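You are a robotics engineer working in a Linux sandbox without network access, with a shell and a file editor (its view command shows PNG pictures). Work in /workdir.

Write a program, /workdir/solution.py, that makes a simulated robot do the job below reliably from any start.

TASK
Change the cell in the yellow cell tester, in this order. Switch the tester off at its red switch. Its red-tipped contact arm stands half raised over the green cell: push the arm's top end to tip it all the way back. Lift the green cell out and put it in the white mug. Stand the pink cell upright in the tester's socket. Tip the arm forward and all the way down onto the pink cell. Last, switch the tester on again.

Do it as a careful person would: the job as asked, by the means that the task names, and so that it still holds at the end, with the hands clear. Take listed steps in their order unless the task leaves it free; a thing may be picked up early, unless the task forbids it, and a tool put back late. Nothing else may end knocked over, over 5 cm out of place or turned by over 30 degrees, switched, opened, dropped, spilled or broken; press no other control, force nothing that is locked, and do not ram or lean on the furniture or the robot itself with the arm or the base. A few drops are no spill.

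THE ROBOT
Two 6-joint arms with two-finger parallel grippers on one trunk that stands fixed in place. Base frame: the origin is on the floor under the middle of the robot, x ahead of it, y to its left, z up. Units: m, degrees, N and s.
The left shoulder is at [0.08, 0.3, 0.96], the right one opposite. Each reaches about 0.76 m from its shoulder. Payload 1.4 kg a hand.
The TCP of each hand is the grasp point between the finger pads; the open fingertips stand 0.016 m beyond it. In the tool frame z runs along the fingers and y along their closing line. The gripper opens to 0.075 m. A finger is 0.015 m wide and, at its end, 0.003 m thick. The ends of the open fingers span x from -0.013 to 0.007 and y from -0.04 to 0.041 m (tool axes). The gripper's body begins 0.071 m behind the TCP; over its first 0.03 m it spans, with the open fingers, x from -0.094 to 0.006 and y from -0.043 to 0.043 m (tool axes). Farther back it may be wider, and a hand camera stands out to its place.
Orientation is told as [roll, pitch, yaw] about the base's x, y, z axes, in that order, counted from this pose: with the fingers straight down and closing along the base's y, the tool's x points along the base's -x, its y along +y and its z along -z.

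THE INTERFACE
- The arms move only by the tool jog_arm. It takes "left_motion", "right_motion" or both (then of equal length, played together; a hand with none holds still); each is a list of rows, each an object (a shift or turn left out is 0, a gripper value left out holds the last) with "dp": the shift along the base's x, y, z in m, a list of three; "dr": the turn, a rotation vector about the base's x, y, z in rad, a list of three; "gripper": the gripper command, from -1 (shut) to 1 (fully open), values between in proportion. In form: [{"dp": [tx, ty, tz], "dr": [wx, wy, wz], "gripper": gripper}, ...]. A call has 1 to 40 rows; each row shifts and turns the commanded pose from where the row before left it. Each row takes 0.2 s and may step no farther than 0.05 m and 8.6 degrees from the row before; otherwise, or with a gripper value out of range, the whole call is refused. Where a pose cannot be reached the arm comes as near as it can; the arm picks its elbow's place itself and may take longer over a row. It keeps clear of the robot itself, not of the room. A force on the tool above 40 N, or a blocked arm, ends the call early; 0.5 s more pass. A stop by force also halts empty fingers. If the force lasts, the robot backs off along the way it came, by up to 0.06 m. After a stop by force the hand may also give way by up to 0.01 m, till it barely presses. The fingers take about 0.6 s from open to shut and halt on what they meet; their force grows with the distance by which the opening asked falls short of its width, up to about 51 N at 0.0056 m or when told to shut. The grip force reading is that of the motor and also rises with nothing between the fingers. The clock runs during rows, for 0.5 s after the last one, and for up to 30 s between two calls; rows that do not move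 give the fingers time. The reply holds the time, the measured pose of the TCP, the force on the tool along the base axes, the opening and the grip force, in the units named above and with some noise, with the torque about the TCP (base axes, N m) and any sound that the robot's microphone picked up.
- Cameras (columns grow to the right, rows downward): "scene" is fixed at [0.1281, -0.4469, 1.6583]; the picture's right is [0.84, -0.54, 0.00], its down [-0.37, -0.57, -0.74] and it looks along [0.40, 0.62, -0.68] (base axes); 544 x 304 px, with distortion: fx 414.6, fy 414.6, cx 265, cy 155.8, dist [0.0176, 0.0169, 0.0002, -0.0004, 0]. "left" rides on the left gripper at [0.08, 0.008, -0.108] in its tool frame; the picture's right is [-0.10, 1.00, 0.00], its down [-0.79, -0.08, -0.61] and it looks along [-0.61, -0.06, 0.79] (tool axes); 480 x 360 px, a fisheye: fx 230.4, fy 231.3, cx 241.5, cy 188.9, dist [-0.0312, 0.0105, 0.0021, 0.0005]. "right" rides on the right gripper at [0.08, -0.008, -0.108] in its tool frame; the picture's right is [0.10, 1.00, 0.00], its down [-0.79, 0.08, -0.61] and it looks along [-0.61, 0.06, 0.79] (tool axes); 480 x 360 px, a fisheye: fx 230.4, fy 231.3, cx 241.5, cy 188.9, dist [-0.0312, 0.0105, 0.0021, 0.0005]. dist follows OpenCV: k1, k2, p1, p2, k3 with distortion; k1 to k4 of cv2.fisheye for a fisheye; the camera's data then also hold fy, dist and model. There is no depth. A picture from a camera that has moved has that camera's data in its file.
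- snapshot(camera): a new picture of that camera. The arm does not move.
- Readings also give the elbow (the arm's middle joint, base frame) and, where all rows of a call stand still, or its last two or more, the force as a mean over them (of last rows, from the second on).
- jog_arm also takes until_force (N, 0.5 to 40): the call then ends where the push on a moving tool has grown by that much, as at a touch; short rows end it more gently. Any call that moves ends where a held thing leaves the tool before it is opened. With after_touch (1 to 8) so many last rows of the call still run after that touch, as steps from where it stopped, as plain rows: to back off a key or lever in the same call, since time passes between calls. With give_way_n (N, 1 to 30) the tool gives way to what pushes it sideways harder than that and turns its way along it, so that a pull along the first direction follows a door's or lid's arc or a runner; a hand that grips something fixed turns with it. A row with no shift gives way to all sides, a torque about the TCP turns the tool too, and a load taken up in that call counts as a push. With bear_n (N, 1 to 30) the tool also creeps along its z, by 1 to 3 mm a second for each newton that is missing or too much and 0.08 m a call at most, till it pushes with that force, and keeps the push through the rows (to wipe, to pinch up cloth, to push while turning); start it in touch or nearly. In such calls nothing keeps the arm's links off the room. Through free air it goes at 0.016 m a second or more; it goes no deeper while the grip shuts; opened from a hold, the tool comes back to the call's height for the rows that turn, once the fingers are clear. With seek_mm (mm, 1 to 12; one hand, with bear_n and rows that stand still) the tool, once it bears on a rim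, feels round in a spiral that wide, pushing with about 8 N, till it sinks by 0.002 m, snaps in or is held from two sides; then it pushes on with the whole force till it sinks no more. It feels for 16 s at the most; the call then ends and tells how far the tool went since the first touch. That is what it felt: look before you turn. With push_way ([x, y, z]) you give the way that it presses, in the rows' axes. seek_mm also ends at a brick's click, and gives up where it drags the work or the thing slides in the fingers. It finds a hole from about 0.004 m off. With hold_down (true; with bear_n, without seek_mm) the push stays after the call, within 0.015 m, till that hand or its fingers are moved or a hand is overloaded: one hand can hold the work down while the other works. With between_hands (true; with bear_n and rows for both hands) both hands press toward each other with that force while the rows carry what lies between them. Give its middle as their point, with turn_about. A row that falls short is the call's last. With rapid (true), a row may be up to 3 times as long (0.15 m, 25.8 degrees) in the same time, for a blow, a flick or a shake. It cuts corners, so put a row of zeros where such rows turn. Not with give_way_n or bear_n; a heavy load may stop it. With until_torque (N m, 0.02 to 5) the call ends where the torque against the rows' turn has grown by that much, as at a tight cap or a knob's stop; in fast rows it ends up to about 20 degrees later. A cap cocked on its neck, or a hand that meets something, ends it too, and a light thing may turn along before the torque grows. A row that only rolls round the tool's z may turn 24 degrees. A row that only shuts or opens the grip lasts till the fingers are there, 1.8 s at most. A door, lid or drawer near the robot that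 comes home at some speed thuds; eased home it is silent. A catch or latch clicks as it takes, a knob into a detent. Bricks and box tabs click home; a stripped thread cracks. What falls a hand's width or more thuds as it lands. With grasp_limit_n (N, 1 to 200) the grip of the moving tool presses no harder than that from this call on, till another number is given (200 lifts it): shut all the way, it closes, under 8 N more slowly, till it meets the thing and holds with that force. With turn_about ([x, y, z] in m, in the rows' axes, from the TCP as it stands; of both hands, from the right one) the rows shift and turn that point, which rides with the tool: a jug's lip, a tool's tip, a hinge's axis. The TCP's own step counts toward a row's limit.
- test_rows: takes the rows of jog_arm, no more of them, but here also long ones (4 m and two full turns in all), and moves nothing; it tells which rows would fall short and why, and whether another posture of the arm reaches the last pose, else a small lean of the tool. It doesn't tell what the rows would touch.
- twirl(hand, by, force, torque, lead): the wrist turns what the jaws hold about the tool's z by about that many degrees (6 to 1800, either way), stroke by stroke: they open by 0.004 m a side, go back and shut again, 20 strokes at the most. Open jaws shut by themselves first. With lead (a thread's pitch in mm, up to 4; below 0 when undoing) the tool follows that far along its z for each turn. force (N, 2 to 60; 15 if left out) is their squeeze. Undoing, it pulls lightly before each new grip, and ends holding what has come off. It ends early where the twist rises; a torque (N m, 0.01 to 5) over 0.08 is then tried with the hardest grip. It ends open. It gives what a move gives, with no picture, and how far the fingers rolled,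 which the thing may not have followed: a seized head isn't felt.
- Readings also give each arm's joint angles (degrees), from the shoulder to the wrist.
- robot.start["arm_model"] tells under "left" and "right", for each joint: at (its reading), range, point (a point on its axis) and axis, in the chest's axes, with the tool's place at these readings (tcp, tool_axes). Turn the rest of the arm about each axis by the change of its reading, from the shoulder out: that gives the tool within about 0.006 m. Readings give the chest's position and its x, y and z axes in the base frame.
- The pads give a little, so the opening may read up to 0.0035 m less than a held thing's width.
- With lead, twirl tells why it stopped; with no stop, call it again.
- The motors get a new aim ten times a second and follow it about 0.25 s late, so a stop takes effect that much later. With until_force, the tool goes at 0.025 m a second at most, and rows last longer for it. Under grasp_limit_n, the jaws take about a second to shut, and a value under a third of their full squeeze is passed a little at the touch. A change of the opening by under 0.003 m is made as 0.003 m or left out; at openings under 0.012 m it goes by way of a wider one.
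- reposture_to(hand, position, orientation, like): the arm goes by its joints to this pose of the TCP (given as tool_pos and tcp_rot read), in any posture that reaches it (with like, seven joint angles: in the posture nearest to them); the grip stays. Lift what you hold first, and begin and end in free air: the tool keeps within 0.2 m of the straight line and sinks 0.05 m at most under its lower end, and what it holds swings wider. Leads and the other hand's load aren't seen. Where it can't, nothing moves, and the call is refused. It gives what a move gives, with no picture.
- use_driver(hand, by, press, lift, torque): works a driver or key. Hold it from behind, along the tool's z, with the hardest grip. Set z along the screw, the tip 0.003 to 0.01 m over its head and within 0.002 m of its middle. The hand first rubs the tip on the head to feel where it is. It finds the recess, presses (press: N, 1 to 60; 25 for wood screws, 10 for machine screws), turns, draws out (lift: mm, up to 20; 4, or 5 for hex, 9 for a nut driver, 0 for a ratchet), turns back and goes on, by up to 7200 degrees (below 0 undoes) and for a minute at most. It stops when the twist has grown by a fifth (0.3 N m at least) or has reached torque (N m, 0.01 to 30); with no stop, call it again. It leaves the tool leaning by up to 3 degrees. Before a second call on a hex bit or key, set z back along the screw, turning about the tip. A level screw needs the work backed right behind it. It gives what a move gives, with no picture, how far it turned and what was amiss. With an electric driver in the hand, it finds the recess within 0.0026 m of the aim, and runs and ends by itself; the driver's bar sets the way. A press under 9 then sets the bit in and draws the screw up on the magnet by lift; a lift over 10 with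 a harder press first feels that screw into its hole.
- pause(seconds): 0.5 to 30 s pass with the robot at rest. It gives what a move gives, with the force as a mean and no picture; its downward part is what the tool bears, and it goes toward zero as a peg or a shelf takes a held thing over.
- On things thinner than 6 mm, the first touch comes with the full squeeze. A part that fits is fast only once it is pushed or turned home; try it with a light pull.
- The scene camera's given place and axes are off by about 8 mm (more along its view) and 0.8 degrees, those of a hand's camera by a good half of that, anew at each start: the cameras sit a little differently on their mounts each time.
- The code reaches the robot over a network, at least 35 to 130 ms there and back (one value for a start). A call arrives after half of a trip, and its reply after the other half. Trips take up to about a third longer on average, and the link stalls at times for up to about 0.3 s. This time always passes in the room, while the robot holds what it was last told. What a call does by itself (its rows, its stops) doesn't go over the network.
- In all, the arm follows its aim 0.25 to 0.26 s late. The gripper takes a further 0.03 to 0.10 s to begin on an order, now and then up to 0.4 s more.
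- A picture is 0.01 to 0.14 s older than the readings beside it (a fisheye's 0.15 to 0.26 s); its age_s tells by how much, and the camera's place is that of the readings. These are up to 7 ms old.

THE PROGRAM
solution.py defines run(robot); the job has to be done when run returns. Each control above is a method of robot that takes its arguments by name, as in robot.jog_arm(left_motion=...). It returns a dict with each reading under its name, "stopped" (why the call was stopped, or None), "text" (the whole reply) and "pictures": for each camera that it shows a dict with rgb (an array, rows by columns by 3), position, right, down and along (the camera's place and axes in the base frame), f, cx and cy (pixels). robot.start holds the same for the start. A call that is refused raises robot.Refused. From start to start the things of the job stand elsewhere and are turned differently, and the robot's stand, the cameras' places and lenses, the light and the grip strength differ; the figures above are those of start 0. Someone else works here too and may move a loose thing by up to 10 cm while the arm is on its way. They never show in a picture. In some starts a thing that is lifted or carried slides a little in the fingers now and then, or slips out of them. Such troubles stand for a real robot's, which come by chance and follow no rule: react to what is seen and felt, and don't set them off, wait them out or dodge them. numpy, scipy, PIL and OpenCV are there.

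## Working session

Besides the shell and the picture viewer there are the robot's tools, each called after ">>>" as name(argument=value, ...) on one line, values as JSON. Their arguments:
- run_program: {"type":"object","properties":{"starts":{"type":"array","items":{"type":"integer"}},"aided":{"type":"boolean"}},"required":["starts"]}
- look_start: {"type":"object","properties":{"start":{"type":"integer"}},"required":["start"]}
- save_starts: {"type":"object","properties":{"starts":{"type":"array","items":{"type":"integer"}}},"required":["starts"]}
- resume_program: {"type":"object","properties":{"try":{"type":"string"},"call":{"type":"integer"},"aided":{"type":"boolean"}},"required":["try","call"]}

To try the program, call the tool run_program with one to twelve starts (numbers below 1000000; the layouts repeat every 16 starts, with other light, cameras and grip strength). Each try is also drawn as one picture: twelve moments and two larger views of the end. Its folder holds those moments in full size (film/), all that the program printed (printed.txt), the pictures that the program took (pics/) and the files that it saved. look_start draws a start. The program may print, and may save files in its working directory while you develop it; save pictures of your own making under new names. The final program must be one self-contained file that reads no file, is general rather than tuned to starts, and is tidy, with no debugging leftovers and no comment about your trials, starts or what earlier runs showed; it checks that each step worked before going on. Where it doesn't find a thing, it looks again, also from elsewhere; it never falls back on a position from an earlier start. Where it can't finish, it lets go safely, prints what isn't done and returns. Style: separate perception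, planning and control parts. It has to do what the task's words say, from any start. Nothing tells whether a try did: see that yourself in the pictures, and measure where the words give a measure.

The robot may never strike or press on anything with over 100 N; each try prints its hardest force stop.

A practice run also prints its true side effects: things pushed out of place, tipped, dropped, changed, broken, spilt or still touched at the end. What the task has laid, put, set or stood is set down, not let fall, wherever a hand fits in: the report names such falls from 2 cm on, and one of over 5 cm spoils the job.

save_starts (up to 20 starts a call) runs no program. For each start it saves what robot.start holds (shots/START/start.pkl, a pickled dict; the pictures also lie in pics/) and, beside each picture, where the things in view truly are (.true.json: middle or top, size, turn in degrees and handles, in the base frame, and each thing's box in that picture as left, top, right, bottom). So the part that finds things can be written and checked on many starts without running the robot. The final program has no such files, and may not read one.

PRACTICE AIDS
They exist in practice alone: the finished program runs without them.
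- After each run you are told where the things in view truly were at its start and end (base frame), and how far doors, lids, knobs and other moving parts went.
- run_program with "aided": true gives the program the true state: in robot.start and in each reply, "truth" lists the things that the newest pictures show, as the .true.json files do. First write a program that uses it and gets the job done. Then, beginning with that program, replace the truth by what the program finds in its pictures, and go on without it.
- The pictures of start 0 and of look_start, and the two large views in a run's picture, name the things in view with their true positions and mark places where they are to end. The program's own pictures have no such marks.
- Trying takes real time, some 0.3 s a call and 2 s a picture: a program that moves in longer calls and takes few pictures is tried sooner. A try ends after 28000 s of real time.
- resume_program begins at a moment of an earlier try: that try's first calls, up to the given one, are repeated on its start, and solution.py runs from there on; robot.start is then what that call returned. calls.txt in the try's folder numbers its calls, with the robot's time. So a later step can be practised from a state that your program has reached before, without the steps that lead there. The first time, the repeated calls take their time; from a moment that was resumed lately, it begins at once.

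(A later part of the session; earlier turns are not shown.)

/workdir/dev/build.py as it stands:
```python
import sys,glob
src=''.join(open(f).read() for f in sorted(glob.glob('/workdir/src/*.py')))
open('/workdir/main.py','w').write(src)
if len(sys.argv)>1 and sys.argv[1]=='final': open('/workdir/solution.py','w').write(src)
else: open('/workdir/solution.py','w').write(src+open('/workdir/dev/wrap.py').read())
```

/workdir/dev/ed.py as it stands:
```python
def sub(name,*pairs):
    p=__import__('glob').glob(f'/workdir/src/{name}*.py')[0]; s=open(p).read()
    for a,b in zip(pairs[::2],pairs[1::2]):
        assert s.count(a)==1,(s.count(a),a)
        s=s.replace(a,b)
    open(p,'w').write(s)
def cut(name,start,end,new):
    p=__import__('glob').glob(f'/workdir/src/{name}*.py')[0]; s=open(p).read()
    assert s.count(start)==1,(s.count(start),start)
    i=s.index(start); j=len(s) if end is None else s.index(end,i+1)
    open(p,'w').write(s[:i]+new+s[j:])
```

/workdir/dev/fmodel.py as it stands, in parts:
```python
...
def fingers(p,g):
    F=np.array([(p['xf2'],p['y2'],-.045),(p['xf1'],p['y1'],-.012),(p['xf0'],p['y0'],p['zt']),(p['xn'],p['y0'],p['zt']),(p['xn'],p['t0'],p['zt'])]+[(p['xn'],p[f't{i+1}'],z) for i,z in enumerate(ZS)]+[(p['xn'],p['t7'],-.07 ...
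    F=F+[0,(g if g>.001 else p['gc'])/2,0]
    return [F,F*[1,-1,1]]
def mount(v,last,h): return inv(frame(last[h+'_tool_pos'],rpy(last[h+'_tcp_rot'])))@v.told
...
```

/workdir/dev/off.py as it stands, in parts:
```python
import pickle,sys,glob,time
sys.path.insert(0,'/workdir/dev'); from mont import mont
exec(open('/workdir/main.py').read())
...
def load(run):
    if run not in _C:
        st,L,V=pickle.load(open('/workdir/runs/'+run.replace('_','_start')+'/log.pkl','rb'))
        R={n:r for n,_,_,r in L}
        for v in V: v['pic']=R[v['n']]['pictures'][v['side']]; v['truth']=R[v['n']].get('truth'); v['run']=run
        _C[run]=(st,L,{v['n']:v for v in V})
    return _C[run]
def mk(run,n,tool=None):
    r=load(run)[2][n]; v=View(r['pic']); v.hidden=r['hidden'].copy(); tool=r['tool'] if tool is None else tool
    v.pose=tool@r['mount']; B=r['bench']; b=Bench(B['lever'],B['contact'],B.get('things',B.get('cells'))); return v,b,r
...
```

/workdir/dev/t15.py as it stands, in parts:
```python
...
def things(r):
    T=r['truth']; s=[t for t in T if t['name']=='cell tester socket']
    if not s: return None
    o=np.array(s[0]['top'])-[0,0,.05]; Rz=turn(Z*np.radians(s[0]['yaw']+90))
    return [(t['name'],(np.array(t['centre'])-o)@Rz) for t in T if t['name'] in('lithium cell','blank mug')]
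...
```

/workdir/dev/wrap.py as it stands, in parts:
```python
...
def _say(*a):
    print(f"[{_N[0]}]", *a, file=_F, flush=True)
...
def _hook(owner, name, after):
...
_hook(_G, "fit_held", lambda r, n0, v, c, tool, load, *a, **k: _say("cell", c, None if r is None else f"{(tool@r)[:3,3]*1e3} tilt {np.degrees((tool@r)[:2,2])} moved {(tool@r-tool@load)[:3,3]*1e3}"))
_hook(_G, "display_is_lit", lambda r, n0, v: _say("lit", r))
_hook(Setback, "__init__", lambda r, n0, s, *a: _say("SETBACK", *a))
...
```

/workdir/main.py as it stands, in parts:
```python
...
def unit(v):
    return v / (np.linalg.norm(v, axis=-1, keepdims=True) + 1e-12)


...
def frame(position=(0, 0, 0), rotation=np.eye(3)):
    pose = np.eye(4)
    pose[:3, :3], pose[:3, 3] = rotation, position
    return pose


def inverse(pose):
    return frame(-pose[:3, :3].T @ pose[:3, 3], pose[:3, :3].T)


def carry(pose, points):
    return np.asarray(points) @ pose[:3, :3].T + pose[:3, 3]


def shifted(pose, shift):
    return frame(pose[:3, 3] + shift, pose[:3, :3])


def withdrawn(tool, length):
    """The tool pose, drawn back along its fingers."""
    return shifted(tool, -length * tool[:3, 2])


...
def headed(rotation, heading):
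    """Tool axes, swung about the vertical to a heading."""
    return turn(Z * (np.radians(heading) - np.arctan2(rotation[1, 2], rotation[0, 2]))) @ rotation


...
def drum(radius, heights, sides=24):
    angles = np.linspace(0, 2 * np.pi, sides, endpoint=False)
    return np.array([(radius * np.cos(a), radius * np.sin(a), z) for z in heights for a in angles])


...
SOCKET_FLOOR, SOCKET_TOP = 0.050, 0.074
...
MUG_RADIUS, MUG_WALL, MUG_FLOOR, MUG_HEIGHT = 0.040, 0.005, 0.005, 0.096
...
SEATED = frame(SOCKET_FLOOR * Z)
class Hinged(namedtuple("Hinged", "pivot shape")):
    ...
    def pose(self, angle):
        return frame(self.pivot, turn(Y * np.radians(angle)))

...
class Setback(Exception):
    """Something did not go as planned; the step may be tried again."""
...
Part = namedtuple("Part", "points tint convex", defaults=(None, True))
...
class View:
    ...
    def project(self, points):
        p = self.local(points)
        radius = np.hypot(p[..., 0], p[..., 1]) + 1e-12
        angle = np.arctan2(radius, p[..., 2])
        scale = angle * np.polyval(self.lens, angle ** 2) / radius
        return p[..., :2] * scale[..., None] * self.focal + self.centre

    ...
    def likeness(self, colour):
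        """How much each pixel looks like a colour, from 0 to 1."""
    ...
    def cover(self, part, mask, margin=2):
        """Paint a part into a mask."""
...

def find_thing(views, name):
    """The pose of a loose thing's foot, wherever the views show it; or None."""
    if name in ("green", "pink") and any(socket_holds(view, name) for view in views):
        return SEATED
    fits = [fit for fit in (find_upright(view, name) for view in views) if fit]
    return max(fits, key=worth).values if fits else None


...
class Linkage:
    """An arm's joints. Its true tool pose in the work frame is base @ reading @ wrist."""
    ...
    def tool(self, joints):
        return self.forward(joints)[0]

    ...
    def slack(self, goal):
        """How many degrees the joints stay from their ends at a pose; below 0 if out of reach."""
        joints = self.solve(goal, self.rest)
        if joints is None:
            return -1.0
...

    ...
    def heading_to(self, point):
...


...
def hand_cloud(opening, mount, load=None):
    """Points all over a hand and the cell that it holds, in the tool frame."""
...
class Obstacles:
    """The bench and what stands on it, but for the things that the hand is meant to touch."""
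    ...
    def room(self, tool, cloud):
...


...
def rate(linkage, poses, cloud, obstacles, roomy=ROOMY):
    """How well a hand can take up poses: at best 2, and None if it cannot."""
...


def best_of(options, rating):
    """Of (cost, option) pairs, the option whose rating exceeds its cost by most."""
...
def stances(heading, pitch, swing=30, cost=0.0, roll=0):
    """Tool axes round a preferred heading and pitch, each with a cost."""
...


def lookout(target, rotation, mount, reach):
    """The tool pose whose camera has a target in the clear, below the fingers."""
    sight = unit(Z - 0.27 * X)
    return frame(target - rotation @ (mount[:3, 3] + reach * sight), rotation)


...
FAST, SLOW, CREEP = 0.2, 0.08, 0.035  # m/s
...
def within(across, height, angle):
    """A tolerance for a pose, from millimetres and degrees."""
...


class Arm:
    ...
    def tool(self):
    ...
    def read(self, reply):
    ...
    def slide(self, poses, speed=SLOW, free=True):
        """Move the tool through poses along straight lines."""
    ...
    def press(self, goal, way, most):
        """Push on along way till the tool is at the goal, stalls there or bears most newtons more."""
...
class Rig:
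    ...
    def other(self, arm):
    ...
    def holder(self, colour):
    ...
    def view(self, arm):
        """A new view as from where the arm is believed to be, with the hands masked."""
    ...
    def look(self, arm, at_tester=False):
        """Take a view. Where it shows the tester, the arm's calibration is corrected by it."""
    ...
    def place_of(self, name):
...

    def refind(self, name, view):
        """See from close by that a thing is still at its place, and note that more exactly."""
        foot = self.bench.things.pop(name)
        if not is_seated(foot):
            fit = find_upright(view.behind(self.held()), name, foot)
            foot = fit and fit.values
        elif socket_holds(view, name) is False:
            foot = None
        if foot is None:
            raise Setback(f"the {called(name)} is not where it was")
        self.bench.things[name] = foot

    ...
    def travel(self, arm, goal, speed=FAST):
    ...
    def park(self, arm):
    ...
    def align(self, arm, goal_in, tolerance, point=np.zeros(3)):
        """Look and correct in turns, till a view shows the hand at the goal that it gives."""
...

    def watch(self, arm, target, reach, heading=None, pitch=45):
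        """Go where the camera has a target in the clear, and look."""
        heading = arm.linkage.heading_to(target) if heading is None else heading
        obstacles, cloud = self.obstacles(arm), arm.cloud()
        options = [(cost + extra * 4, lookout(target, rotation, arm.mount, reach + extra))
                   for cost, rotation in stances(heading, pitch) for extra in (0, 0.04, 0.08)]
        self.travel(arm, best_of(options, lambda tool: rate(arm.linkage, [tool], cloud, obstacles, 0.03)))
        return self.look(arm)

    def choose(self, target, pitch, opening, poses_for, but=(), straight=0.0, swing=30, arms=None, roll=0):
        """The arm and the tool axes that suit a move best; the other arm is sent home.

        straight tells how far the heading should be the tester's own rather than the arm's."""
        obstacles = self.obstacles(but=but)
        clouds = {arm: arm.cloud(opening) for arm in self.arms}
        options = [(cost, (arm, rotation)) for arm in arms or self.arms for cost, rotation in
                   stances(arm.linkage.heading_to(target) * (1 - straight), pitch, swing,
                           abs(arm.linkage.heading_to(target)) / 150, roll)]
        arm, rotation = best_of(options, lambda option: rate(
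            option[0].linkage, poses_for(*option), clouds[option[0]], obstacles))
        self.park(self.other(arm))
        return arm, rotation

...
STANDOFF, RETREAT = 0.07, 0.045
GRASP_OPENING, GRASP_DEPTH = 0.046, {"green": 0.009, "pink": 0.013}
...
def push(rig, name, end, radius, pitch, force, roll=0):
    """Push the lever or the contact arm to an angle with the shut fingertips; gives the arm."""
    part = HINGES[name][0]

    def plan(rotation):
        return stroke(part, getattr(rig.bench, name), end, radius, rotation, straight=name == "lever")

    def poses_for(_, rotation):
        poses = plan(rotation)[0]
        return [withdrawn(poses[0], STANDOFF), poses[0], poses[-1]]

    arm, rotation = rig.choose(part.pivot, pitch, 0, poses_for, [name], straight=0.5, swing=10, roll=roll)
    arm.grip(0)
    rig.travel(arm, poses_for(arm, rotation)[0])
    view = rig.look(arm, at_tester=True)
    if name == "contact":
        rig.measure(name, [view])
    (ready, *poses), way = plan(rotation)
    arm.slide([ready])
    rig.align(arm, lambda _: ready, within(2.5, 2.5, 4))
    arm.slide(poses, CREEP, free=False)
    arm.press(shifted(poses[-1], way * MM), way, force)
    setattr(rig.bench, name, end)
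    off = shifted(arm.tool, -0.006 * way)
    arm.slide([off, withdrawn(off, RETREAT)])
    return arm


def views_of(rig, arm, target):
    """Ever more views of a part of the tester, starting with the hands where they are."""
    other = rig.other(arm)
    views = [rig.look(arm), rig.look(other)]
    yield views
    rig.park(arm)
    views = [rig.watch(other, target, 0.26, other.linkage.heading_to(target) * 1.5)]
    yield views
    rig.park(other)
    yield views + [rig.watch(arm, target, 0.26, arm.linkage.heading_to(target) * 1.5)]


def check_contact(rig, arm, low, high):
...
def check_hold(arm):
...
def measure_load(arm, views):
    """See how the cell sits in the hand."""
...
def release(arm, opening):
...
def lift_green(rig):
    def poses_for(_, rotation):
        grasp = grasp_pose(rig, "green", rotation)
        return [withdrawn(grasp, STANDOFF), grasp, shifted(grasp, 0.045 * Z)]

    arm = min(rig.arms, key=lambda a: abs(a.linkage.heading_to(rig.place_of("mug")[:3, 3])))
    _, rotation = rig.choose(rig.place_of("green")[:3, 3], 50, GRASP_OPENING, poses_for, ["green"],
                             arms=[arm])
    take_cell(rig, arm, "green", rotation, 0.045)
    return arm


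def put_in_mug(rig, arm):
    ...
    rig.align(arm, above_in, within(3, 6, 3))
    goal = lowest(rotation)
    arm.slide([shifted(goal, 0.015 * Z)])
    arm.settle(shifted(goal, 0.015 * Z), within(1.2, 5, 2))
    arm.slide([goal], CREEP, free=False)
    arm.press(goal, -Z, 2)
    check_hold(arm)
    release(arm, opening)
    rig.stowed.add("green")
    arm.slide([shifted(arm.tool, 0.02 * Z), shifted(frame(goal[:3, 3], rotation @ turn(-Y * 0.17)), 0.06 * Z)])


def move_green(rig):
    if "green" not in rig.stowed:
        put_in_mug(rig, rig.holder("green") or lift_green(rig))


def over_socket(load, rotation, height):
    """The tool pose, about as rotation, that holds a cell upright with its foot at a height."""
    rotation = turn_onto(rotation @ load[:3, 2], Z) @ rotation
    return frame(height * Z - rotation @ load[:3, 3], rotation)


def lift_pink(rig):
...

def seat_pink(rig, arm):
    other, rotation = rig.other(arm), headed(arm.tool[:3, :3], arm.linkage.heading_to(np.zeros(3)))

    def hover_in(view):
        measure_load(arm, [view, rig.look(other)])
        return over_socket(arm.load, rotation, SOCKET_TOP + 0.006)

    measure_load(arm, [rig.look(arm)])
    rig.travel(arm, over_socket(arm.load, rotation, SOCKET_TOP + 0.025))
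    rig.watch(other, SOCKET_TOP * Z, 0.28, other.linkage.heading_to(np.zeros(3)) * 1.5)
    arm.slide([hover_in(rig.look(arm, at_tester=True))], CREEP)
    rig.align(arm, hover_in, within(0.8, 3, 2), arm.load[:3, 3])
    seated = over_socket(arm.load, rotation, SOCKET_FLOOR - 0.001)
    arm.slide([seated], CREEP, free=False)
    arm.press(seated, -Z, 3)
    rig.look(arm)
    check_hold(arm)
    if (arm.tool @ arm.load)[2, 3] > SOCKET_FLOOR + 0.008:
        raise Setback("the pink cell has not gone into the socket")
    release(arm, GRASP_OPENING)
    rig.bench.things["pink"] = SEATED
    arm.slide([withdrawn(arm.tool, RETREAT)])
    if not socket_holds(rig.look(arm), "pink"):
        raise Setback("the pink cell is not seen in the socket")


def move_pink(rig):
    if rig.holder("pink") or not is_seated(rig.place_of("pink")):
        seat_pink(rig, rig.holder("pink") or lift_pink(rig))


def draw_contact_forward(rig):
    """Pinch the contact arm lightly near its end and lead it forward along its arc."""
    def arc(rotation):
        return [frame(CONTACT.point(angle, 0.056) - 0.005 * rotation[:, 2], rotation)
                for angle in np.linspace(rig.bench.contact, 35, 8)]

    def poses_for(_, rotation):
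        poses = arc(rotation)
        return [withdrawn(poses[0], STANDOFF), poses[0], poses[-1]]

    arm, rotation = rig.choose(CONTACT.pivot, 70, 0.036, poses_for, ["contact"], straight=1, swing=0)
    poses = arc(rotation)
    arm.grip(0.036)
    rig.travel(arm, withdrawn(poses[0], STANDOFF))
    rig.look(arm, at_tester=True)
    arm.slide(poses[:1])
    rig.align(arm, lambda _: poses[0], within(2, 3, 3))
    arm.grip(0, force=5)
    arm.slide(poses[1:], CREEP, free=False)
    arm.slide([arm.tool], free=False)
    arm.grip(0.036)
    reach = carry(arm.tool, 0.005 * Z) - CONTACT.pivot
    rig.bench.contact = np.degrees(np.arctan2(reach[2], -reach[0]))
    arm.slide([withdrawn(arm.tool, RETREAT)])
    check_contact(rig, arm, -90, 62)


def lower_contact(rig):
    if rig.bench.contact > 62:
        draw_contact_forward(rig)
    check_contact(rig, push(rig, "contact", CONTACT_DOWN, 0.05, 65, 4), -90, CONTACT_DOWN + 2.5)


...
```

```bash
cd /workdir && cat > /tmp/e3.py <<'EOF'
import sys; sys.path.insert(0,'/workdir/dev')
from ed import *
sub('b_','''def find_thing(''','''def mug_holds(view, mug, colour):
    """Whether a view from above shows a cell of that colour inside the mug."""
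    mouth = Part(carry(mug, drum(MUG_RADIUS - MUG_WALL, [MUG_HEIGHT])))
    inside = view.cover(mouth, np.zeros_like(view.hidden), 0) > view.hidden
    return view.likeness(colour)[inside].sum() > 0.008 * inside.sum() > 0


def find_thing(''')
sub('c_','''def lookout(target, rotation, mount, reach):
    """The tool pose whose camera has a target in the clear, below the fingers."""
    sight = unit(Z - 0.27 * X)
    return frame(target - rotation @ (mount[:3, 3] + reach * sight), rotation)
''','''def lookout(target, rotation, mount, reach, aside=0.0):
    """The tool pose whose camera has a target in the clear, short of the fingertips or aside."""
    sight = unit(np.array([-0.27, aside, 1]))
    return frame(target - rotation @ (mount[:3, 3] + reach * sight), rotation)
''')
cut('e_','    def watch(','    def choose(','''    def look_from(self, arm, options):
        """Go to the best of some (cost, tool pose) pairs, and look."""
        obstacles, cloud = self.obstacles(arm), arm.cloud()
        self.travel(arm, best_of(options, lambda tool: rate(arm.linkage, [tool], cloud, obstacles, 0.03)))
        return self.look(arm)

    def watch(self, arm, target, reach=0.26):
        """Look at a part of the tester from the arm's own side."""
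        return self.look_from(arm, [
            (cost + extra * 4, lookout(target, rotation, arm.mount, reach + extra)) for extra in (0, 0.04, 0.08)
            for cost, rotation in stances(1.5 * arm.linkage.heading_to(target), 45)])

    def look_down(self, arm, target, reach):
        """Look at a target as steeply as can be, which is with the camera turned to the side."""
        return self.look_from(arm, [
            (cost, lookout(target, rotation, arm.mount, reach, 0.75 * -np.sign(rotation[2, 1])))
            for roll in (90, -90) for cost, rotation in stances(arm.linkage.heading_to(target), 38, 20, roll=roll)])

''')
sub('f_','rig.watch(other, target, 0.26, other.linkage.heading_to(target) * 1.5)','rig.watch(other, target)',
'rig.watch(arm, target, 0.26, arm.linkage.heading_to(target) * 1.5)','rig.watch(arm, target)',
'np.linspace(rig.bench.contact, 35, 8)','np.linspace(rig.bench.contact, 42, 8)',
'check_contact(rig, arm, -90, 62)','check_contact(rig, arm, -90, 65)','rig.bench.contact > 62','rig.bench.contact > 65',
'''    rig.stowed.add("green")
    arm.slide(''','''    arm.slide(''',
'''    arm = min(rig.arms, key=lambda a: abs(a.linkage.heading_to(rig.place_of("mug")[:3, 3])))
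''','''    arm = rig.arm_for("mug")
''')
sub('e_','''    def refind(''','''    def arm_for(self, name):
        return min(self.arms, key=lambda arm: abs(arm.linkage.heading_to(self.place_of(name)[:3, 3])))

    def refind(''')
cut('f_','def move_green(','def over_socket(','''def move_green(rig):
    if rig.holder("green") or "green" in rig.bench.things:
        put_in_mug(rig, rig.holder("green") or lift_green(rig))
    arm, mug = rig.arm_for("mug"), rig.place_of("mug")
    rig.park(rig.other(arm))
    if not mug_holds(rig.look_down(arm, carry(mug, 0.03 * Z), 0.21), mug, "green"):
        raise Setback("the green cell is not seen in the mug")
    rig.stowed.add("green")


''')
cut('f_','def seat_pink(','def move_pink(','''def foot_height(arm):
    return (arm.tool @ arm.load)[2, 3]


def enter_socket(rig, arm, rotation):
    """Centre the held cell over the socket under both cameras, and lower it; tells if it went in."""
    def hover_in(view):
        measure_load(arm, [view, rig.look(rig.other(arm))])
        return over_socket(arm.load, rotation, SOCKET_TOP + 0.005)

    arm.slide([shifted(hover_in(rig.look(arm, at_tester=True)), 0.004 * Z)], CREEP)
    rig.align(arm, hover_in, within(0.8, 2.5, 2), arm.load[:3, 3])
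    arm.slide([over_socket(arm.load, rotation, SOCKET_FLOOR)], CREEP, free=False)
    if foot_height(arm) < SOCKET_TOP - 0.007:
        return True
    arm.slide([over_socket(arm.load, rotation, SOCKET_TOP + 0.015)], CREEP, free=False)
    return False


def seat_pink(rig, arm):
    measure_load(arm, [rig.look(arm)])
    rotation = headed(arm.tool[:3, :3], arm.linkage.heading_to(np.zeros(3)))
    rig.travel(arm, over_socket(arm.load, rotation, SOCKET_TOP + 0.025))
    rig.watch(rig.other(arm), SOCKET_TOP * Z, 0.28)
    if not any(enter_socket(rig, arm, rotation) for _ in range(3)):
        raise Setback("the pink cell does not go into the socket")
    arm.press(over_socket(arm.load, rotation, SOCKET_FLOOR - 0.001), -Z, 3)
    rig.look(arm)
    check_hold(arm)
    if foot_height(arm) > SOCKET_FLOOR + 0.008:
        raise Setback("the pink cell does not reach the socket's floor")
    release(arm, GRASP_OPENING)
    rig.bench.things["pink"] = SEATED
    arm.slide([withdrawn(arm.tool, RETREAT)])
    rig.refind("pink", rig.look(arm))


''')
p='/workdir/dev/wrap.py'; s=open(p).read()
s=s.replace('''_hook(_G, "display_is_lit"''','''def _inmug(r, n0, v, mug, c):
    inside = v.cover(Part(carry(mug, drum(MUG_RADIUS - MUG_WALL, [MUG_HEIGHT]))), np.zeros_like(v.hidden), 0) > v.hidden
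    _say("inmug", r, inside.sum(), round(v.likeness(c)[inside].mean(), 3))
_hook(_G, "mug_holds", _inmug)
_hook(_G, "enter_socket", lambda r, n0, *a: r or _say("SETBACK on the rim"))
_hook(_G, "display_is_lit"''')
open(p,'w').write(s)
EOF
python3 /tmp/e3.py && python3 dev/build.py && cat > dev/t18.py <<'EOF'
exec(open('/workdir/dev/off.py').read())
for run in sys.argv[1:]:
    st,L,V=load(run); r=[v for v in V.values() if v['holds']=='green'][-1]; v,b,r=mk(run,r['n'])
    K=Linkage(st,'right'); K.base=r['base']; K.wrist=inverse(r['base']@r['reading'])@r['tool']
    ob=Obstacles(b,[]); cloud=hand_cloud(.022,r['mount']); target=carry(b.things['mug'],.03*Z)
    opts=[(cost,lookout(target,R,r['mount'],.21,.75*-np.sign(R[2,1]))) for roll in(90,-90) for cost,R in stances(K.heading_to(target),38,20,roll=roll)]
    T=best_of(opts,lambda t:rate(K,[t],cloud,ob,.03)); v.pose=T@r['mount']; s=unit(target-v.pose[:3,3])
    print(run,T[:3,3]*1e3,'pitch',np.degrees(np.arccos(-T[2,2])),'x',T[:3,0],'slack',K.slack(T),'room',ob.room(T,cloud),'sight',np.degrees(np.arccos(-s[2])),v.project(target),v.project(carry(b.things['mug'],drum(.035,[.096],4))).ravel())
EOF
python3 dev/t18.py 008_10 009_4 009_9
```

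```text
008_10 [ -8.7 -88.8 161.5] pitch 54.99999999999999 x [ 0.4 -0.9 -0. ] slack 18.50392835290301 room 0.03415028585068945 sight 21.731470676341228 [379.2 122.6] [309.4  93.5 315.6 162.7 378.  173.  374.9  88.6]
009_4 [  40.1 -153.6  165.1] pitch 45.0 x [-0.2  1.  -0. ] slack 14.961758421192457 room 0.048098929552154585 sight 14.61710985439972 [88.8 99.4] [155.5 115.8 114.4  59.9  52.  122.7 104.7 169.8]
009_9 [ 10.6 -87.9 152.6] pitch 45.0 x [ 0.3 -0.9 -0. ] slack 18.558788099174066 room 0.03408164281058235 sight 14.617109854399693 [380.1 122.7] [318.7 100.9 329.1 172.9 397.9 178.7 392.7  94.8]
```

>>> run_program(starts=[1000,2001,3002,4003,5004,6005,7006,8007,9008,10009,11010,12011], aided=true)

```text
start 1000: the program ran to its end; ended at 240 s after 115 calls; force stops 0; side effects: none; picture: runs/010_start1000/film.png
truly, at the start (base frame, m): cell tester power switch middle [0.556, 0.011, 0.914], turned to 44.0 degrees (shut 0.0, open 44.0); cell tester contact arm middle [0.644, -0.03, 1.004], turned to 44.9 degrees (shut 0.0, open 100.0); lithium cell middle [0.63, -0.03, 0.943], turned 0.0 degrees; blank mug middle [0.615, -0.178, 0.907], turned 0.0 degrees; lithium cell middle [0.598, 0.106, 0.893], turned 123.0 degrees; cell tester socket top [0.63, -0.03, 0.91], turned -90.0 degrees; memory stick middle [0.556, -0.249, 0.864], turned -80.0 degrees; memory stick middle [0.537, -0.185, 0.864], turned -74.0 degrees; lithium cell middle [0.55, 0.16, 0.893], turned 0.0 degrees; brass nozzle middle [0.54, -0.5, 0.869], turned 0.0 degrees; unprogrammed circuit board middle [0.56, 0.48, 0.866], turned -83.0 degrees; file dock start button middle [0.674, -0.284, 0.9], slid to -0.0 (shut 0.0, open 0.004); cell charger power switch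 middle [0.687, 0.244, 0.905], turned to -0.0 degrees (shut 0.0, open 44.0); programming jig start button middle [0.679, 0.41, 0.9], slid to -0.0 (shut 0.0, open 0.004); pasted circuit board middle [0.56, 0.58, 0.866], turned -90.0 degrees; ball bearing middle [0.54, -0.6, 0.865], turned 0.0 degrees
truly, at the end (base frame, m): cell tester power switch middle [0.557, 0.011, 0.914], turned to 44.0 degrees (shut 0.0, open 44.0); cell tester contact arm middle [0.636, -0.03, 0.982], turned to 0.3 degrees (shut 0.0, open 100.0); lithium cell middle [0.607, -0.161, 0.897], turned 2.0 degrees; blank mug middle [0.614, -0.178, 0.907], turned 0.0 degrees; lithium cell middle [0.632, -0.029, 0.943], turned 110.0 degrees; cell tester socket top [0.631, -0.03, 0.91], turned -90.0 degrees; lithium cell middle [0.55, 0.16, 0.893], turned 0.0 degrees; memory stick middle [0.556, -0.249, 0.864], turned -80.0 degrees; memory stick middle [0.537, -0.185, 0.864], turned -74.0 degrees; file dock start button middle [0.674, -0.284, 0.9], slid to -0.0 (shut 0.0, open 0.004); unprogrammed circuit board middle [0.56, 0.48, 0.866], turned -83.0 degrees; cell tester middle [0.608, -0.03, 0.918], turned -90.0 degrees; brass nozzle middle [0.54, -0.5, 0.869], turned 0.0 degrees; cell charger middle [0.757, 0.2, 0.918], turned -90.0 degrees; cell charger left contact arm middle [0.828, 0.245, 1.014], turned to 100.0 degrees (shut 0.0, open 100.0); cell charger right contact arm middle [0.828, 0.155, 1.014], turned to 100.0 degrees (shut 0.0, open 100.0)
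truly, parts that move: cell tester power switch turns from 0 (shut) to 44 (open) degrees: 44 at the start, -0 to 44 on the way, 44 at the end; cell tester contact arm turns from 0 (shut) to 100 (open) degrees: 44.9 at the start, 0.1 to 100 on the way, 0.3 at the end; file dock start button slides from 0 (shut) to 4 (open) mm: -0 at the start, -0 to -0 on the way, -0 at the end; cell charger power switch turns from 0 (shut) to 44 (open) degrees: -0 at the start, -0 to -0 on the way, -0 at the end; programming jig start button slides from 0 (shut) to 4 (open) mm: -0 at the start, -0 to -0 on the way, -0 at the end; electronics bench second drawer slides from 0 (shut) to 340 (open) mm: 0 at the start, 0 to 0 on the way, 0 at the end; cell charger right contact arm turns from 0 (shut) to 100 (open) degrees: 100 at the start, 100 to 100 on the way, 100 at the end; cell charger left contact arm turns from 0 (shut) to 100 (open) degrees: 100 at the start, 100 to 100 on the way, 100 at the end

start 2001: the program ran to its end; ended at 257 s after 126 calls; force stops 0; side effects: none; picture: runs/010_start2001/film.png
truly, at the start (base frame, m): cell tester power switch middle [0.556, 0.011, 0.914], turned to 44.0 degrees (shut 0.0, open 44.0); cell tester contact arm middle [0.644, -0.03, 1.004], turned to 44.9 degrees (shut 0.0, open 100.0); lithium cell middle [0.63, -0.03, 0.943], turned 0.0 degrees; blank mug middle [0.615, -0.178, 0.907], turned 0.0 degrees; lithium cell middle [0.598, 0.102, 0.893], turned 88.0 degrees; cell tester socket top [0.63, -0.03, 0.91], turned -90.0 degrees; memory stick middle [0.556, -0.249, 0.864], turned -80.0 degrees; memory stick middle [0.537, -0.185, 0.864], turned -74.0 degrees; lithium cell middle [0.55, 0.16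, 0.893], turned 0.0 degrees; unprogrammed circuit board middle [0.56, 0.48, 0.866], turned -83.0 degrees; brass nozzle middle [0.54, -0.5, 0.869], turned 0.0 degrees; cell charger power switch middle [0.687, 0.244, 0.905], turned to -0.0 degrees (shut 0.0, open 44.0); programming jig start button middle [0.679, 0.41, 0.9], slid to -0.0 (shut 0.0, open 0.004); pasted circuit board middle [0.56, 0.58, 0.866], turned -90.0 degrees; ball bearing middle [0.54, -0.6, 0.865], turned 0.0 degrees; cell tester middle [0.607, -0.03, 0.918], turned -90.0 degrees
truly, at the end (base frame, m): cell tester power switch middle [0.556, 0.011, 0.914], turned to 44.0 degrees (shut 0.0, open 44.0); cell tester contact arm middle [0.635, -0.03, 0.982], turned to 0.3 degrees (shut 0.0, open 100.0); lithium cell middle [0.623, -0.157, 0.895], turned 6.0 degrees; blank mug middle [0.615, -0.178, 0.907], turned 0.0 degrees; lithium cell middle [0.632, -0.029, 0.943], turned 77.0 degrees; cell tester socket top [0.63, -0.03, 0.91], turned -90.0 degrees; lithium cell middle [0.55, 0.16, 0.893], turned 0.0 degrees; memory stick middle [0.556, -0.249, 0.864], turned -80.0 degrees; memory stick middle [0.537, -0.185, 0.864], turned -74.0 degrees; file dock start button middle [0.674, -0.284, 0.9], slid to -0.0 (shut 0.0, open 0.004); cell charger power switch middle [0.687, 0.244, 0.905], turned to -0.0 degrees (shut 0.0, open 44.0); brass nozzle middle [0.54, -0.5, 0.869], turned 0.0 degrees; cell tester middle [0.607, -0.03, 0.918], turned -90.0 degrees; unprogrammed circuit board middle [0.56, 0.48, 0.866], turned -83.0 degrees; programming jig start button middle [0.679, 0.41, 0.9], slid to -0.0 (shut 0.0, open 0.004); cell charger middle [0.757, 0.2, 0.918], turned -90.0 degrees
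truly, parts that move: cell tester power switch turns from 0 (shut) to 44 (open) degrees: 44 at the start, -0 to 44 on the way, 44 at the end; cell tester contact arm turns from 0 (shut) to 100 (open) degrees: 44.9 at the start, 0.1 to 100 on the way, 0.3 at the end; cell charger power switch turns from 0 (shut) to 44 (open) degrees: -0 at the start, -0 to -0 on the way, -0 at the end; programming jig start button slides from 0 (shut) to 4 (open) mm: -0 at the start, -0 to -0 on the way, -0 at the end; cell charger left contact arm turns from 0 (shut) to 100 (open) degrees: 100 at the start, 100 to 100 on the way, 100 at the end; file dock start button slides from 0 (shut) to 4 (open) mm: -0 at the start, -0 to -0 on the way, -0 at the end; electronics bench second drawer slides from 0 (shut) to 340 (open) mm: 0 at the start, 0 to 0 on the way, 0 at the end; cell charger right contact arm turns from 0 (shut) to 100 (open) degrees: 100 at the start, 100 to 100 on the way, 100 at the end

start 3002: the program ran to its end; ended at 22 s after 11 calls; force stops 0; side effects: none; picture: runs/010_start3002/film.png
truly, at the start (base frame, m): cell tester power switch middle [0.606, 0.111, 0.914], turned to 44.0 degrees (shut 0.0, open 44.0); cell tester contact arm middle [0.694, 0.07, 1.004], turned to 44.9 degrees (shut 0.0, open 100.0); lithium cell middle [0.68, 0.07, 0.943], turned 0.0 degrees; blank mug middle [0.665, -0.078, 0.907], turned 0.0 degrees; lithium cell middle [0.575, 0.345, 0.893], turned -86.0 degrees; cell tester socket top [0.68, 0.07, 0.91], turned -90.0 degrees; lithium cell middle [0.6, 0.26, 0.893], turned 0.0 degrees; brass nozzle middle [0.59, -0.4, 0.869], turned 0.0 degrees; memory stick middle [0.606, -0.149, 0.864], turned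 -80.0 degrees; ball bearing middle [0.59, -0.5, 0.865], turned 0.0 degrees; memory stick middle [0.587, -0.085, 0.864], turned -74.0 degrees; cell charger power switch middle [0.737, 0.344, 0.905], turned to -0.0 degrees (shut 0.0, open 44.0); file dock start button middle [0.724, -0.184, 0.9], slid to -0.0 (shut 0.0, open 0.004); cell tester middle [0.657, 0.07, 0.918], turned -90.0 degrees; unprogrammed circuit board middle [0.61, 0.58, 0.866], turned -83.0 degrees; electronics bench second drawer middle [0.692, 0.12, 0.746], slid to 0.0 (shut 0.0, open 0.34)
truly, at the end (base frame, m): cell tester power switch middle [0.606, 0.111, 0.914], turned to 44.0 degrees (shut 0.0, open 44.0); cell tester contact arm middle [0.694, 0.07, 1.004], turned to 44.9 degrees (shut 0.0, open 100.0); lithium cell middle [0.68, 0.07, 0.943], turned 0.0 degrees; blank mug middle [0.665, -0.078, 0.907], turned 0.0 degrees; lithium cell middle [0.575, 0.345, 0.893], turned -86.0 degrees; cell tester socket top [0.68, 0.07, 0.91], turned -90.0 degrees; lithium cell middle [0.6, 0.26, 0.893], turned 0.0 degrees; memory stick middle [0.606, -0.149, 0.864], turned -80.0 degrees; brass nozzle middle [0.59, -0.4, 0.869], turned 0.0 degrees; memory stick middle [0.587, -0.085, 0.864], turned -74.0 degrees; file dock start button middle [0.724, -0.184, 0.9], slid to -0.0 (shut 0.0, open 0.004); cell tester middle [0.657, 0.07, 0.918], turned -90.0 degrees; ball bearing middle [0.59, -0.5, 0.865], turned 0.0 degrees; cell charger power switch middle [0.737, 0.344, 0.905], turned to -0.0 degrees (shut 0.0, open 44.0); coil winder bobbin middle [0.83, -0.356, 0.97], turned to -0.0 degrees (shut 0.0, open 360.0); cell charger middle [0.807, 0.3, 0.918], turned -90.0 degrees
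truly, parts that move: cell tester power switch turns from 0 (shut) to 44 (open) degrees: 44 at the start, 44 to 44 on the way, 44 at the end; cell tester contact arm turns from 0 (shut) to 100 (open) degrees: 44.9 at the start, 44.9 to 44.9 on the way, 44.9 at the end; cell charger power switch turns from 0 (shut) to 44 (open) degrees: -0 at the start, -0 to -0 on the way, -0 at the end; file dock start button slides from 0 (shut) to 4 (open) mm: -0 at the start, -0 to -0 on the way, -0 at the end; electronics bench second drawer slides from 0 (shut) to 340 (open) mm: 0 at the start, 0 to 0 on the way, 0 at the end; electronics bench third drawer slides from 0 (shut) to 340 (open) mm: 0 at the start, 0 to 0 on the way, 0 at the end; coil winder bobbin turns from 0 (shut) to 360 (open) degrees: -0 at the start, -0 to -0 on the way, -0 at the end; programming jig start button slides from 0 (shut) to 4 (open) mm: -0 at the start, -0 to -0 on the way, -0 at the end
Stopped, as the right camera does not see its fingers. Not done: switch the tester off; tip the contact arm back; put the green cell in the mug; stand the pink cell in the socket; lower the contact arm onto the pink cell; switch the tester on

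start 4003: the program ran to its end; ended at 21 s after 11 calls; force stops 0; side effects: none; picture: runs/010_start4003/film.png
truly, at the start (base frame, m): cell tester power switch middle [0.556, 0.011, 0.914], turned to 44.0 degrees (shut 0.0, open 44.0); cell tester contact arm middle [0.644, -0.03, 1.004], turned to 44.9 degrees (shut 0.0, open 100.0); lithium cell middle [0.63, -0.03, 0.943], turned 0.0 degrees; blank mug middle [0.615, -0.178, 0.907], turned 0.0 degrees; lithium cell middle [0.607, 0.082, 0.893], turned 119.0 degrees; cell tester socket top [0.63, -0.03, 0.91], turned -90.0 degrees; memory stick middle [0.556, -0.249, 0.864], turned -80.0 degrees; memory stick middle [0.537, -0.185, 0.864], turned -74.0 degrees; lithium cell middle [0.55, 0.16, 0.893], turned 0.0 degrees; brass nozzle middle [0.54, -0.5, 0.869], turned 0.0 degrees; unprogrammed circuit board middle [0.56, 0.48, 0.866], turned -83.0 degrees; file dock start button middle [0.674, -0.284, 0.9], slid to -0.0 (shut 0.0, open 0.004); cell charger power switch middle [0.687, 0.244, 0.905], turned to -0.0 degrees (shut 0.0, open 44.0); programming jig start button middle [0.679, 0.41, 0.9], slid to -0.0 (shut 0.0, open 0.004); pasted circuit board middle [0.56, 0.58, 0.866], turned -90.0 degrees; ball bearing middle [0.54, -0.6, 0.865], turned 0.0 degrees
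truly, at the end (base frame, m): cell tester power switch middle [0.556, 0.011, 0.914], turned to 44.0 degrees (shut 0.0, open 44.0); cell tester contact arm middle [0.644, -0.03, 1.004], turned to 44.9 degrees (shut 0.0, open 100.0); lithium cell middle [0.63, -0.03, 0.943], turned 0.0 degrees; blank mug middle [0.615, -0.178, 0.907], turned 0.0 degrees; lithium cell middle [0.607, 0.082, 0.893], turned 119.0 degrees; cell tester socket top [0.63, -0.03, 0.91], turned -90.0 degrees; memory stick middle [0.556, -0.249, 0.864], turned -80.0 degrees; memory stick middle [0.537, -0.185, 0.864], turned -74.0 degrees; lithium cell middle [0.55, 0.16, 0.893], turned 0.0 degrees; file dock start button middle [0.674, -0.284, 0.9], slid to -0.0 (shut 0.0, open 0.004); cell charger power switch middle [0.687, 0.244, 0.905], turned to -0.0 degrees (shut 0.0, open 44.0); cell tester middle [0.607, -0.03, 0.918], turned -90.0 degrees; brass nozzle middle [0.54, -0.5, 0.869], turned 0.0 degrees; unprogrammed circuit board middle [0.56, 0.48, 0.866], turned -83.0 degrees; programming jig start button middle [0.679, 0.41, 0.9], slid to -0.0 (shut 0.0, open 0.004); cell charger middle [0.757, 0.2, 0.918], turned -90.0 degrees
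truly, parts that move: cell tester power switch turns from 0 (shut) to 44 (open) degrees: 44 at the start, 44 to 44 on the way, 44 at the end; cell tester contact arm turns from 0 (shut) to 100 (open) degrees: 44.9 at the start, 44.9 to 44.9 on the way, 44.9 at the end; file dock start button slides from 0 (shut) to 4 (open) mm: -0 at the start, -0 to -0 on the way, -0 at the end; cell charger power switch turns from 0 (shut) to 44 (open) degrees: -0 at the start, -0 to -0 on the way, -0 at the end; programming jig start button slides from 0 (shut) to 4 (open) mm: -0 at the start, -0 to -0 on the way, -0 at the end; cell charger left contact arm turns from 0 (shut) to 100 (open) degrees: 100 at the start, 100 to 100 on the way, 100 at the end; coil winder bobbin turns from 0 (shut) to 360 (open) degrees: -0 at the start, -0 to -0 on the way, -0 at the end
Stopped, as the right camera does not see its fingers. Not done: switch the tester off; tip the contact arm back; put the green cell in the mug; stand the pink cell in the socket; lower the contact arm onto the pink cell; switch the tester on

start 5004: the program ran to its end; ended at 257 s after 113 calls; force stops 0; side effects: none; picture: runs/010_start5004/film.png
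truly, at the start (base frame, m): cell tester power switch middle [0.556, 0.011, 0.914], turned to 44.0 degrees (shut 0.0, open 44.0); cell tester contact arm middle [0.644, -0.03, 1.004], turned to 44.9 degrees (shut 0.0, open 100.0); lithium cell middle [0.63, -0.03, 0.943], turned 0.0 degrees; blank mug middle [0.615, -0.178, 0.907], turned 0.0 degrees; lithium cell middle [0.54, 0.244, 0.893], turned 36.0 degrees; cell tester socket top [0.63, -0.03, 0.91], turned -90.0 degrees; memory stick middle [0.556, -0.249, 0.864], turned -80.0 degrees; memory stick middle [0.537, -0.185, 0.864], turned -74.0 degrees; lithium cell middle [0.55, 0.16, 0.893], turned 0.0 degrees; brass nozzle middle [0.54, -0.5, 0.869], turned 0.0 degrees; unprogrammed circuit board middle [0.56, 0.48, 0.866], turned -83.0 degrees; file dock start button middle [0.674, -0.284, 0.9], slid to -0.0 (shut 0.0, open 0.004); cell charger power switch middle [0.687, 0.244, 0.905], turned to -0.0 degrees (shut 0.0, open 44.0); pasted circuit board middle [0.56, 0.58, 0.866], turned -90.0 degrees; ball bearing middle [0.54, -0.6, 0.865], turned 0.0 degrees; cell tester middle [0.607, -0.03, 0.918], turned -90.0 degrees
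truly, at the end (base frame, m): cell tester power switch middle [0.557, 0.012, 0.914], turned to 44.0 degrees (shut 0.0, open 44.0); cell tester contact arm middle [0.636, -0.03, 0.982], turned to 0.3 degrees (shut 0.0, open 100.0); blank mug middle [0.615, -0.178, 0.907], turned -1.0 degrees; lithium cell middle [0.631, -0.03, 0.943], turned 12.0 degrees; cell tester socket top [0.631, -0.03, 0.91], turned -91.0 degrees; lithium cell middle [0.55, 0.16, 0.893], turned 0.0 degrees; memory stick middle [0.556, -0.249, 0.864], turned -80.0 degrees; memory stick middle [0.537, -0.185, 0.864], turned -74.0 degrees; file dock start button middle [0.674, -0.284, 0.9], slid to -0.0 (shut 0.0, open 0.004); cell charger power switch middle [0.687, 0.244, 0.905], turned to -0.0 degrees (shut 0.0, open 44.0); cell tester middle [0.608, -0.03, 0.918], turned -91.0 degrees; brass nozzle middle [0.54, -0.5, 0.869], turned 0.0 degrees; unprogrammed circuit board middle [0.56, 0.48, 0.866], turned -83.0 degrees; cell charger middle [0.757, 0.2, 0.918], turned -90.0 degrees; cell charger left contact arm middle [0.828, 0.245, 1.014], turned to 100.0 degrees (shut 0.0, open 100.0); cell charger right contact arm middle [0.828, 0.155, 1.014], turned to 100.0 degrees (shut 0.0, open 100.0)
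truly, parts that move: cell tester power switch turns from 0 (shut) to 44 (open) degrees: 44 at the start, -0 to 44 on the way, 44 at the end; cell tester contact arm turns from 0 (shut) to 100 (open) degrees: 44.9 at the start, 0.1 to 100 on the way, 0.3 at the end; file dock start button slides from 0 (shut) to 4 (open) mm: -0 at the start, -0 to -0 on the way, -0 at the end; cell charger power switch turns from 0 (shut) to 44 (open) degrees: -0 at the start, -0 to -0 on the way, -0 at the end; programming jig start button slides from 0 (shut) to 4 (open) mm: -0 at the start, -0 to -0 on the way, -0 at the end; electronics bench second drawer slides from 0 (shut) to 340 (open) mm: 0 at the start, 0 to 0 on the way, 0 at the end; cell charger right contact arm turns from 0 (shut) to 100 (open) degrees: 100 at the start, 100 to 100 on the way, 100 at the end; cell charger left contact arm turns from 0 (shut) to 100 (open) degrees: 100 at the start, 100 to 100 on the way, 100 at the end

start 6005: the program ran to its end; ended at 272 s after 133 calls; force stops 0; side effects: none; picture: runs/010_start6005/film.png
truly, at the start (base frame, m): cell tester power switch middle [0.556, 0.011, 0.914], turned to 44.0 degrees (shut 0.0, open 44.0); cell tester contact arm middle [0.644, -0.03, 1.004], turned to 44.9 degrees (shut 0.0, open 100.0); lithium cell middle [0.63, -0.03, 0.943], turned 0.0 degrees; blank mug middle [0.615, -0.178, 0.907], turned 0.0 degrees; lithium cell middle [0.596, 0.26, 0.893], turned 113.0 degrees; cell tester socket top [0.63, -0.03, 0.91], turned -90.0 degrees; memory stick middle [0.556, -0.249, 0.864], turned -80.0 degrees; memory stick middle [0.537, -0.185, 0.864], turned -74.0 degrees; lithium cell middle [0.55, 0.16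, 0.893], turned 0.0 degrees; unprogrammed circuit board middle [0.56, 0.48, 0.866], turned -83.0 degrees; brass nozzle middle [0.54, -0.5, 0.869], turned 0.0 degrees; file dock start button middle [0.674, -0.284, 0.9], slid to -0.0 (shut 0.0, open 0.004); cell charger power switch middle [0.687, 0.244, 0.905], turned to -0.0 degrees (shut 0.0, open 44.0); programming jig start button middle [0.679, 0.41, 0.9], slid to -0.0 (shut 0.0, open 0.004); pasted circuit board middle [0.56, 0.58, 0.866], turned -90.0 degrees; ball bearing middle [0.54, -0.6, 0.865], turned 0.0 degrees
truly, at the end (base frame, m): cell tester power switch middle [0.557, 0.011, 0.914], turned to 44.0 degrees (shut 0.0, open 44.0); cell tester contact arm middle [0.636, -0.03, 0.982], turned to 0.3 degrees (shut 0.0, open 100.0); lithium cell middle [0.622, -0.158, 0.895], turned -6.0 degrees; blank mug middle [0.615, -0.178, 0.907], turned 0.0 degrees; lithium cell middle [0.632, -0.031, 0.943], turned 89.0 degrees; cell tester socket top [0.631, -0.03, 0.91], turned -90.0 degrees; lithium cell middle [0.55, 0.16, 0.893], turned 0.0 degrees; memory stick middle [0.556, -0.249, 0.864], turned -80.0 degrees; memory stick middle [0.537, -0.185, 0.864], turned -74.0 degrees; cell charger power switch middle [0.687, 0.244, 0.905], turned to -0.0 degrees (shut 0.0, open 44.0); file dock start button middle [0.674, -0.284, 0.9], slid to -0.0 (shut 0.0, open 0.004); unprogrammed circuit board middle [0.56, 0.48, 0.866], turned -83.0 degrees; cell tester middle [0.608, -0.03, 0.918], turned -90.0 degrees; brass nozzle middle [0.54, -0.5, 0.869], turned 0.0 degrees; cell charger middle [0.757, 0.2, 0.918], turned -90.0 degrees; cell charger left contact arm middle [0.828, 0.245, 1.014], turned to 100.0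 degrees (shut 0.0, open 100.0)
truly, parts that move: cell tester power switch turns from 0 (shut) to 44 (open) degrees: 44 at the start, -0 to 44 on the way, 44 at the end; cell tester contact arm turns from 0 (shut) to 100 (open) degrees: 44.9 at the start, 0.1 to 100 on the way, 0.3 at the end; file dock start button slides from 0 (shut) to 4 (open) mm: -0 at the start, -0 to -0 on the way, -0 at the end; cell charger power switch turns from 0 (shut) to 44 (open) degrees: -0 at the start, -0 to -0 on the way, -0 at the end; programming jig start button slides from 0 (shut) to 4 (open) mm: -0 at the start, -0 to -0 on the way, -0 at the end; electronics bench second drawer slides from 0 (shut) to 340 (open) mm: 0 at the start, 0 to 0 on the way, 0 at the end; cell charger right contact arm turns from 0 (shut) to 100 (open) degrees: 100 at the start, 100 to 100 on the way, 100 at the end; cell charger left contact arm turns from 0 (shut) to 100 (open) degrees: 100 at the start, 100 to 100 on the way, 100 at the end

start 7006: the program ran to its end; ended at 265 s after 124 calls; force stops 0; side effects: none; picture: runs/010_start7006/film.png
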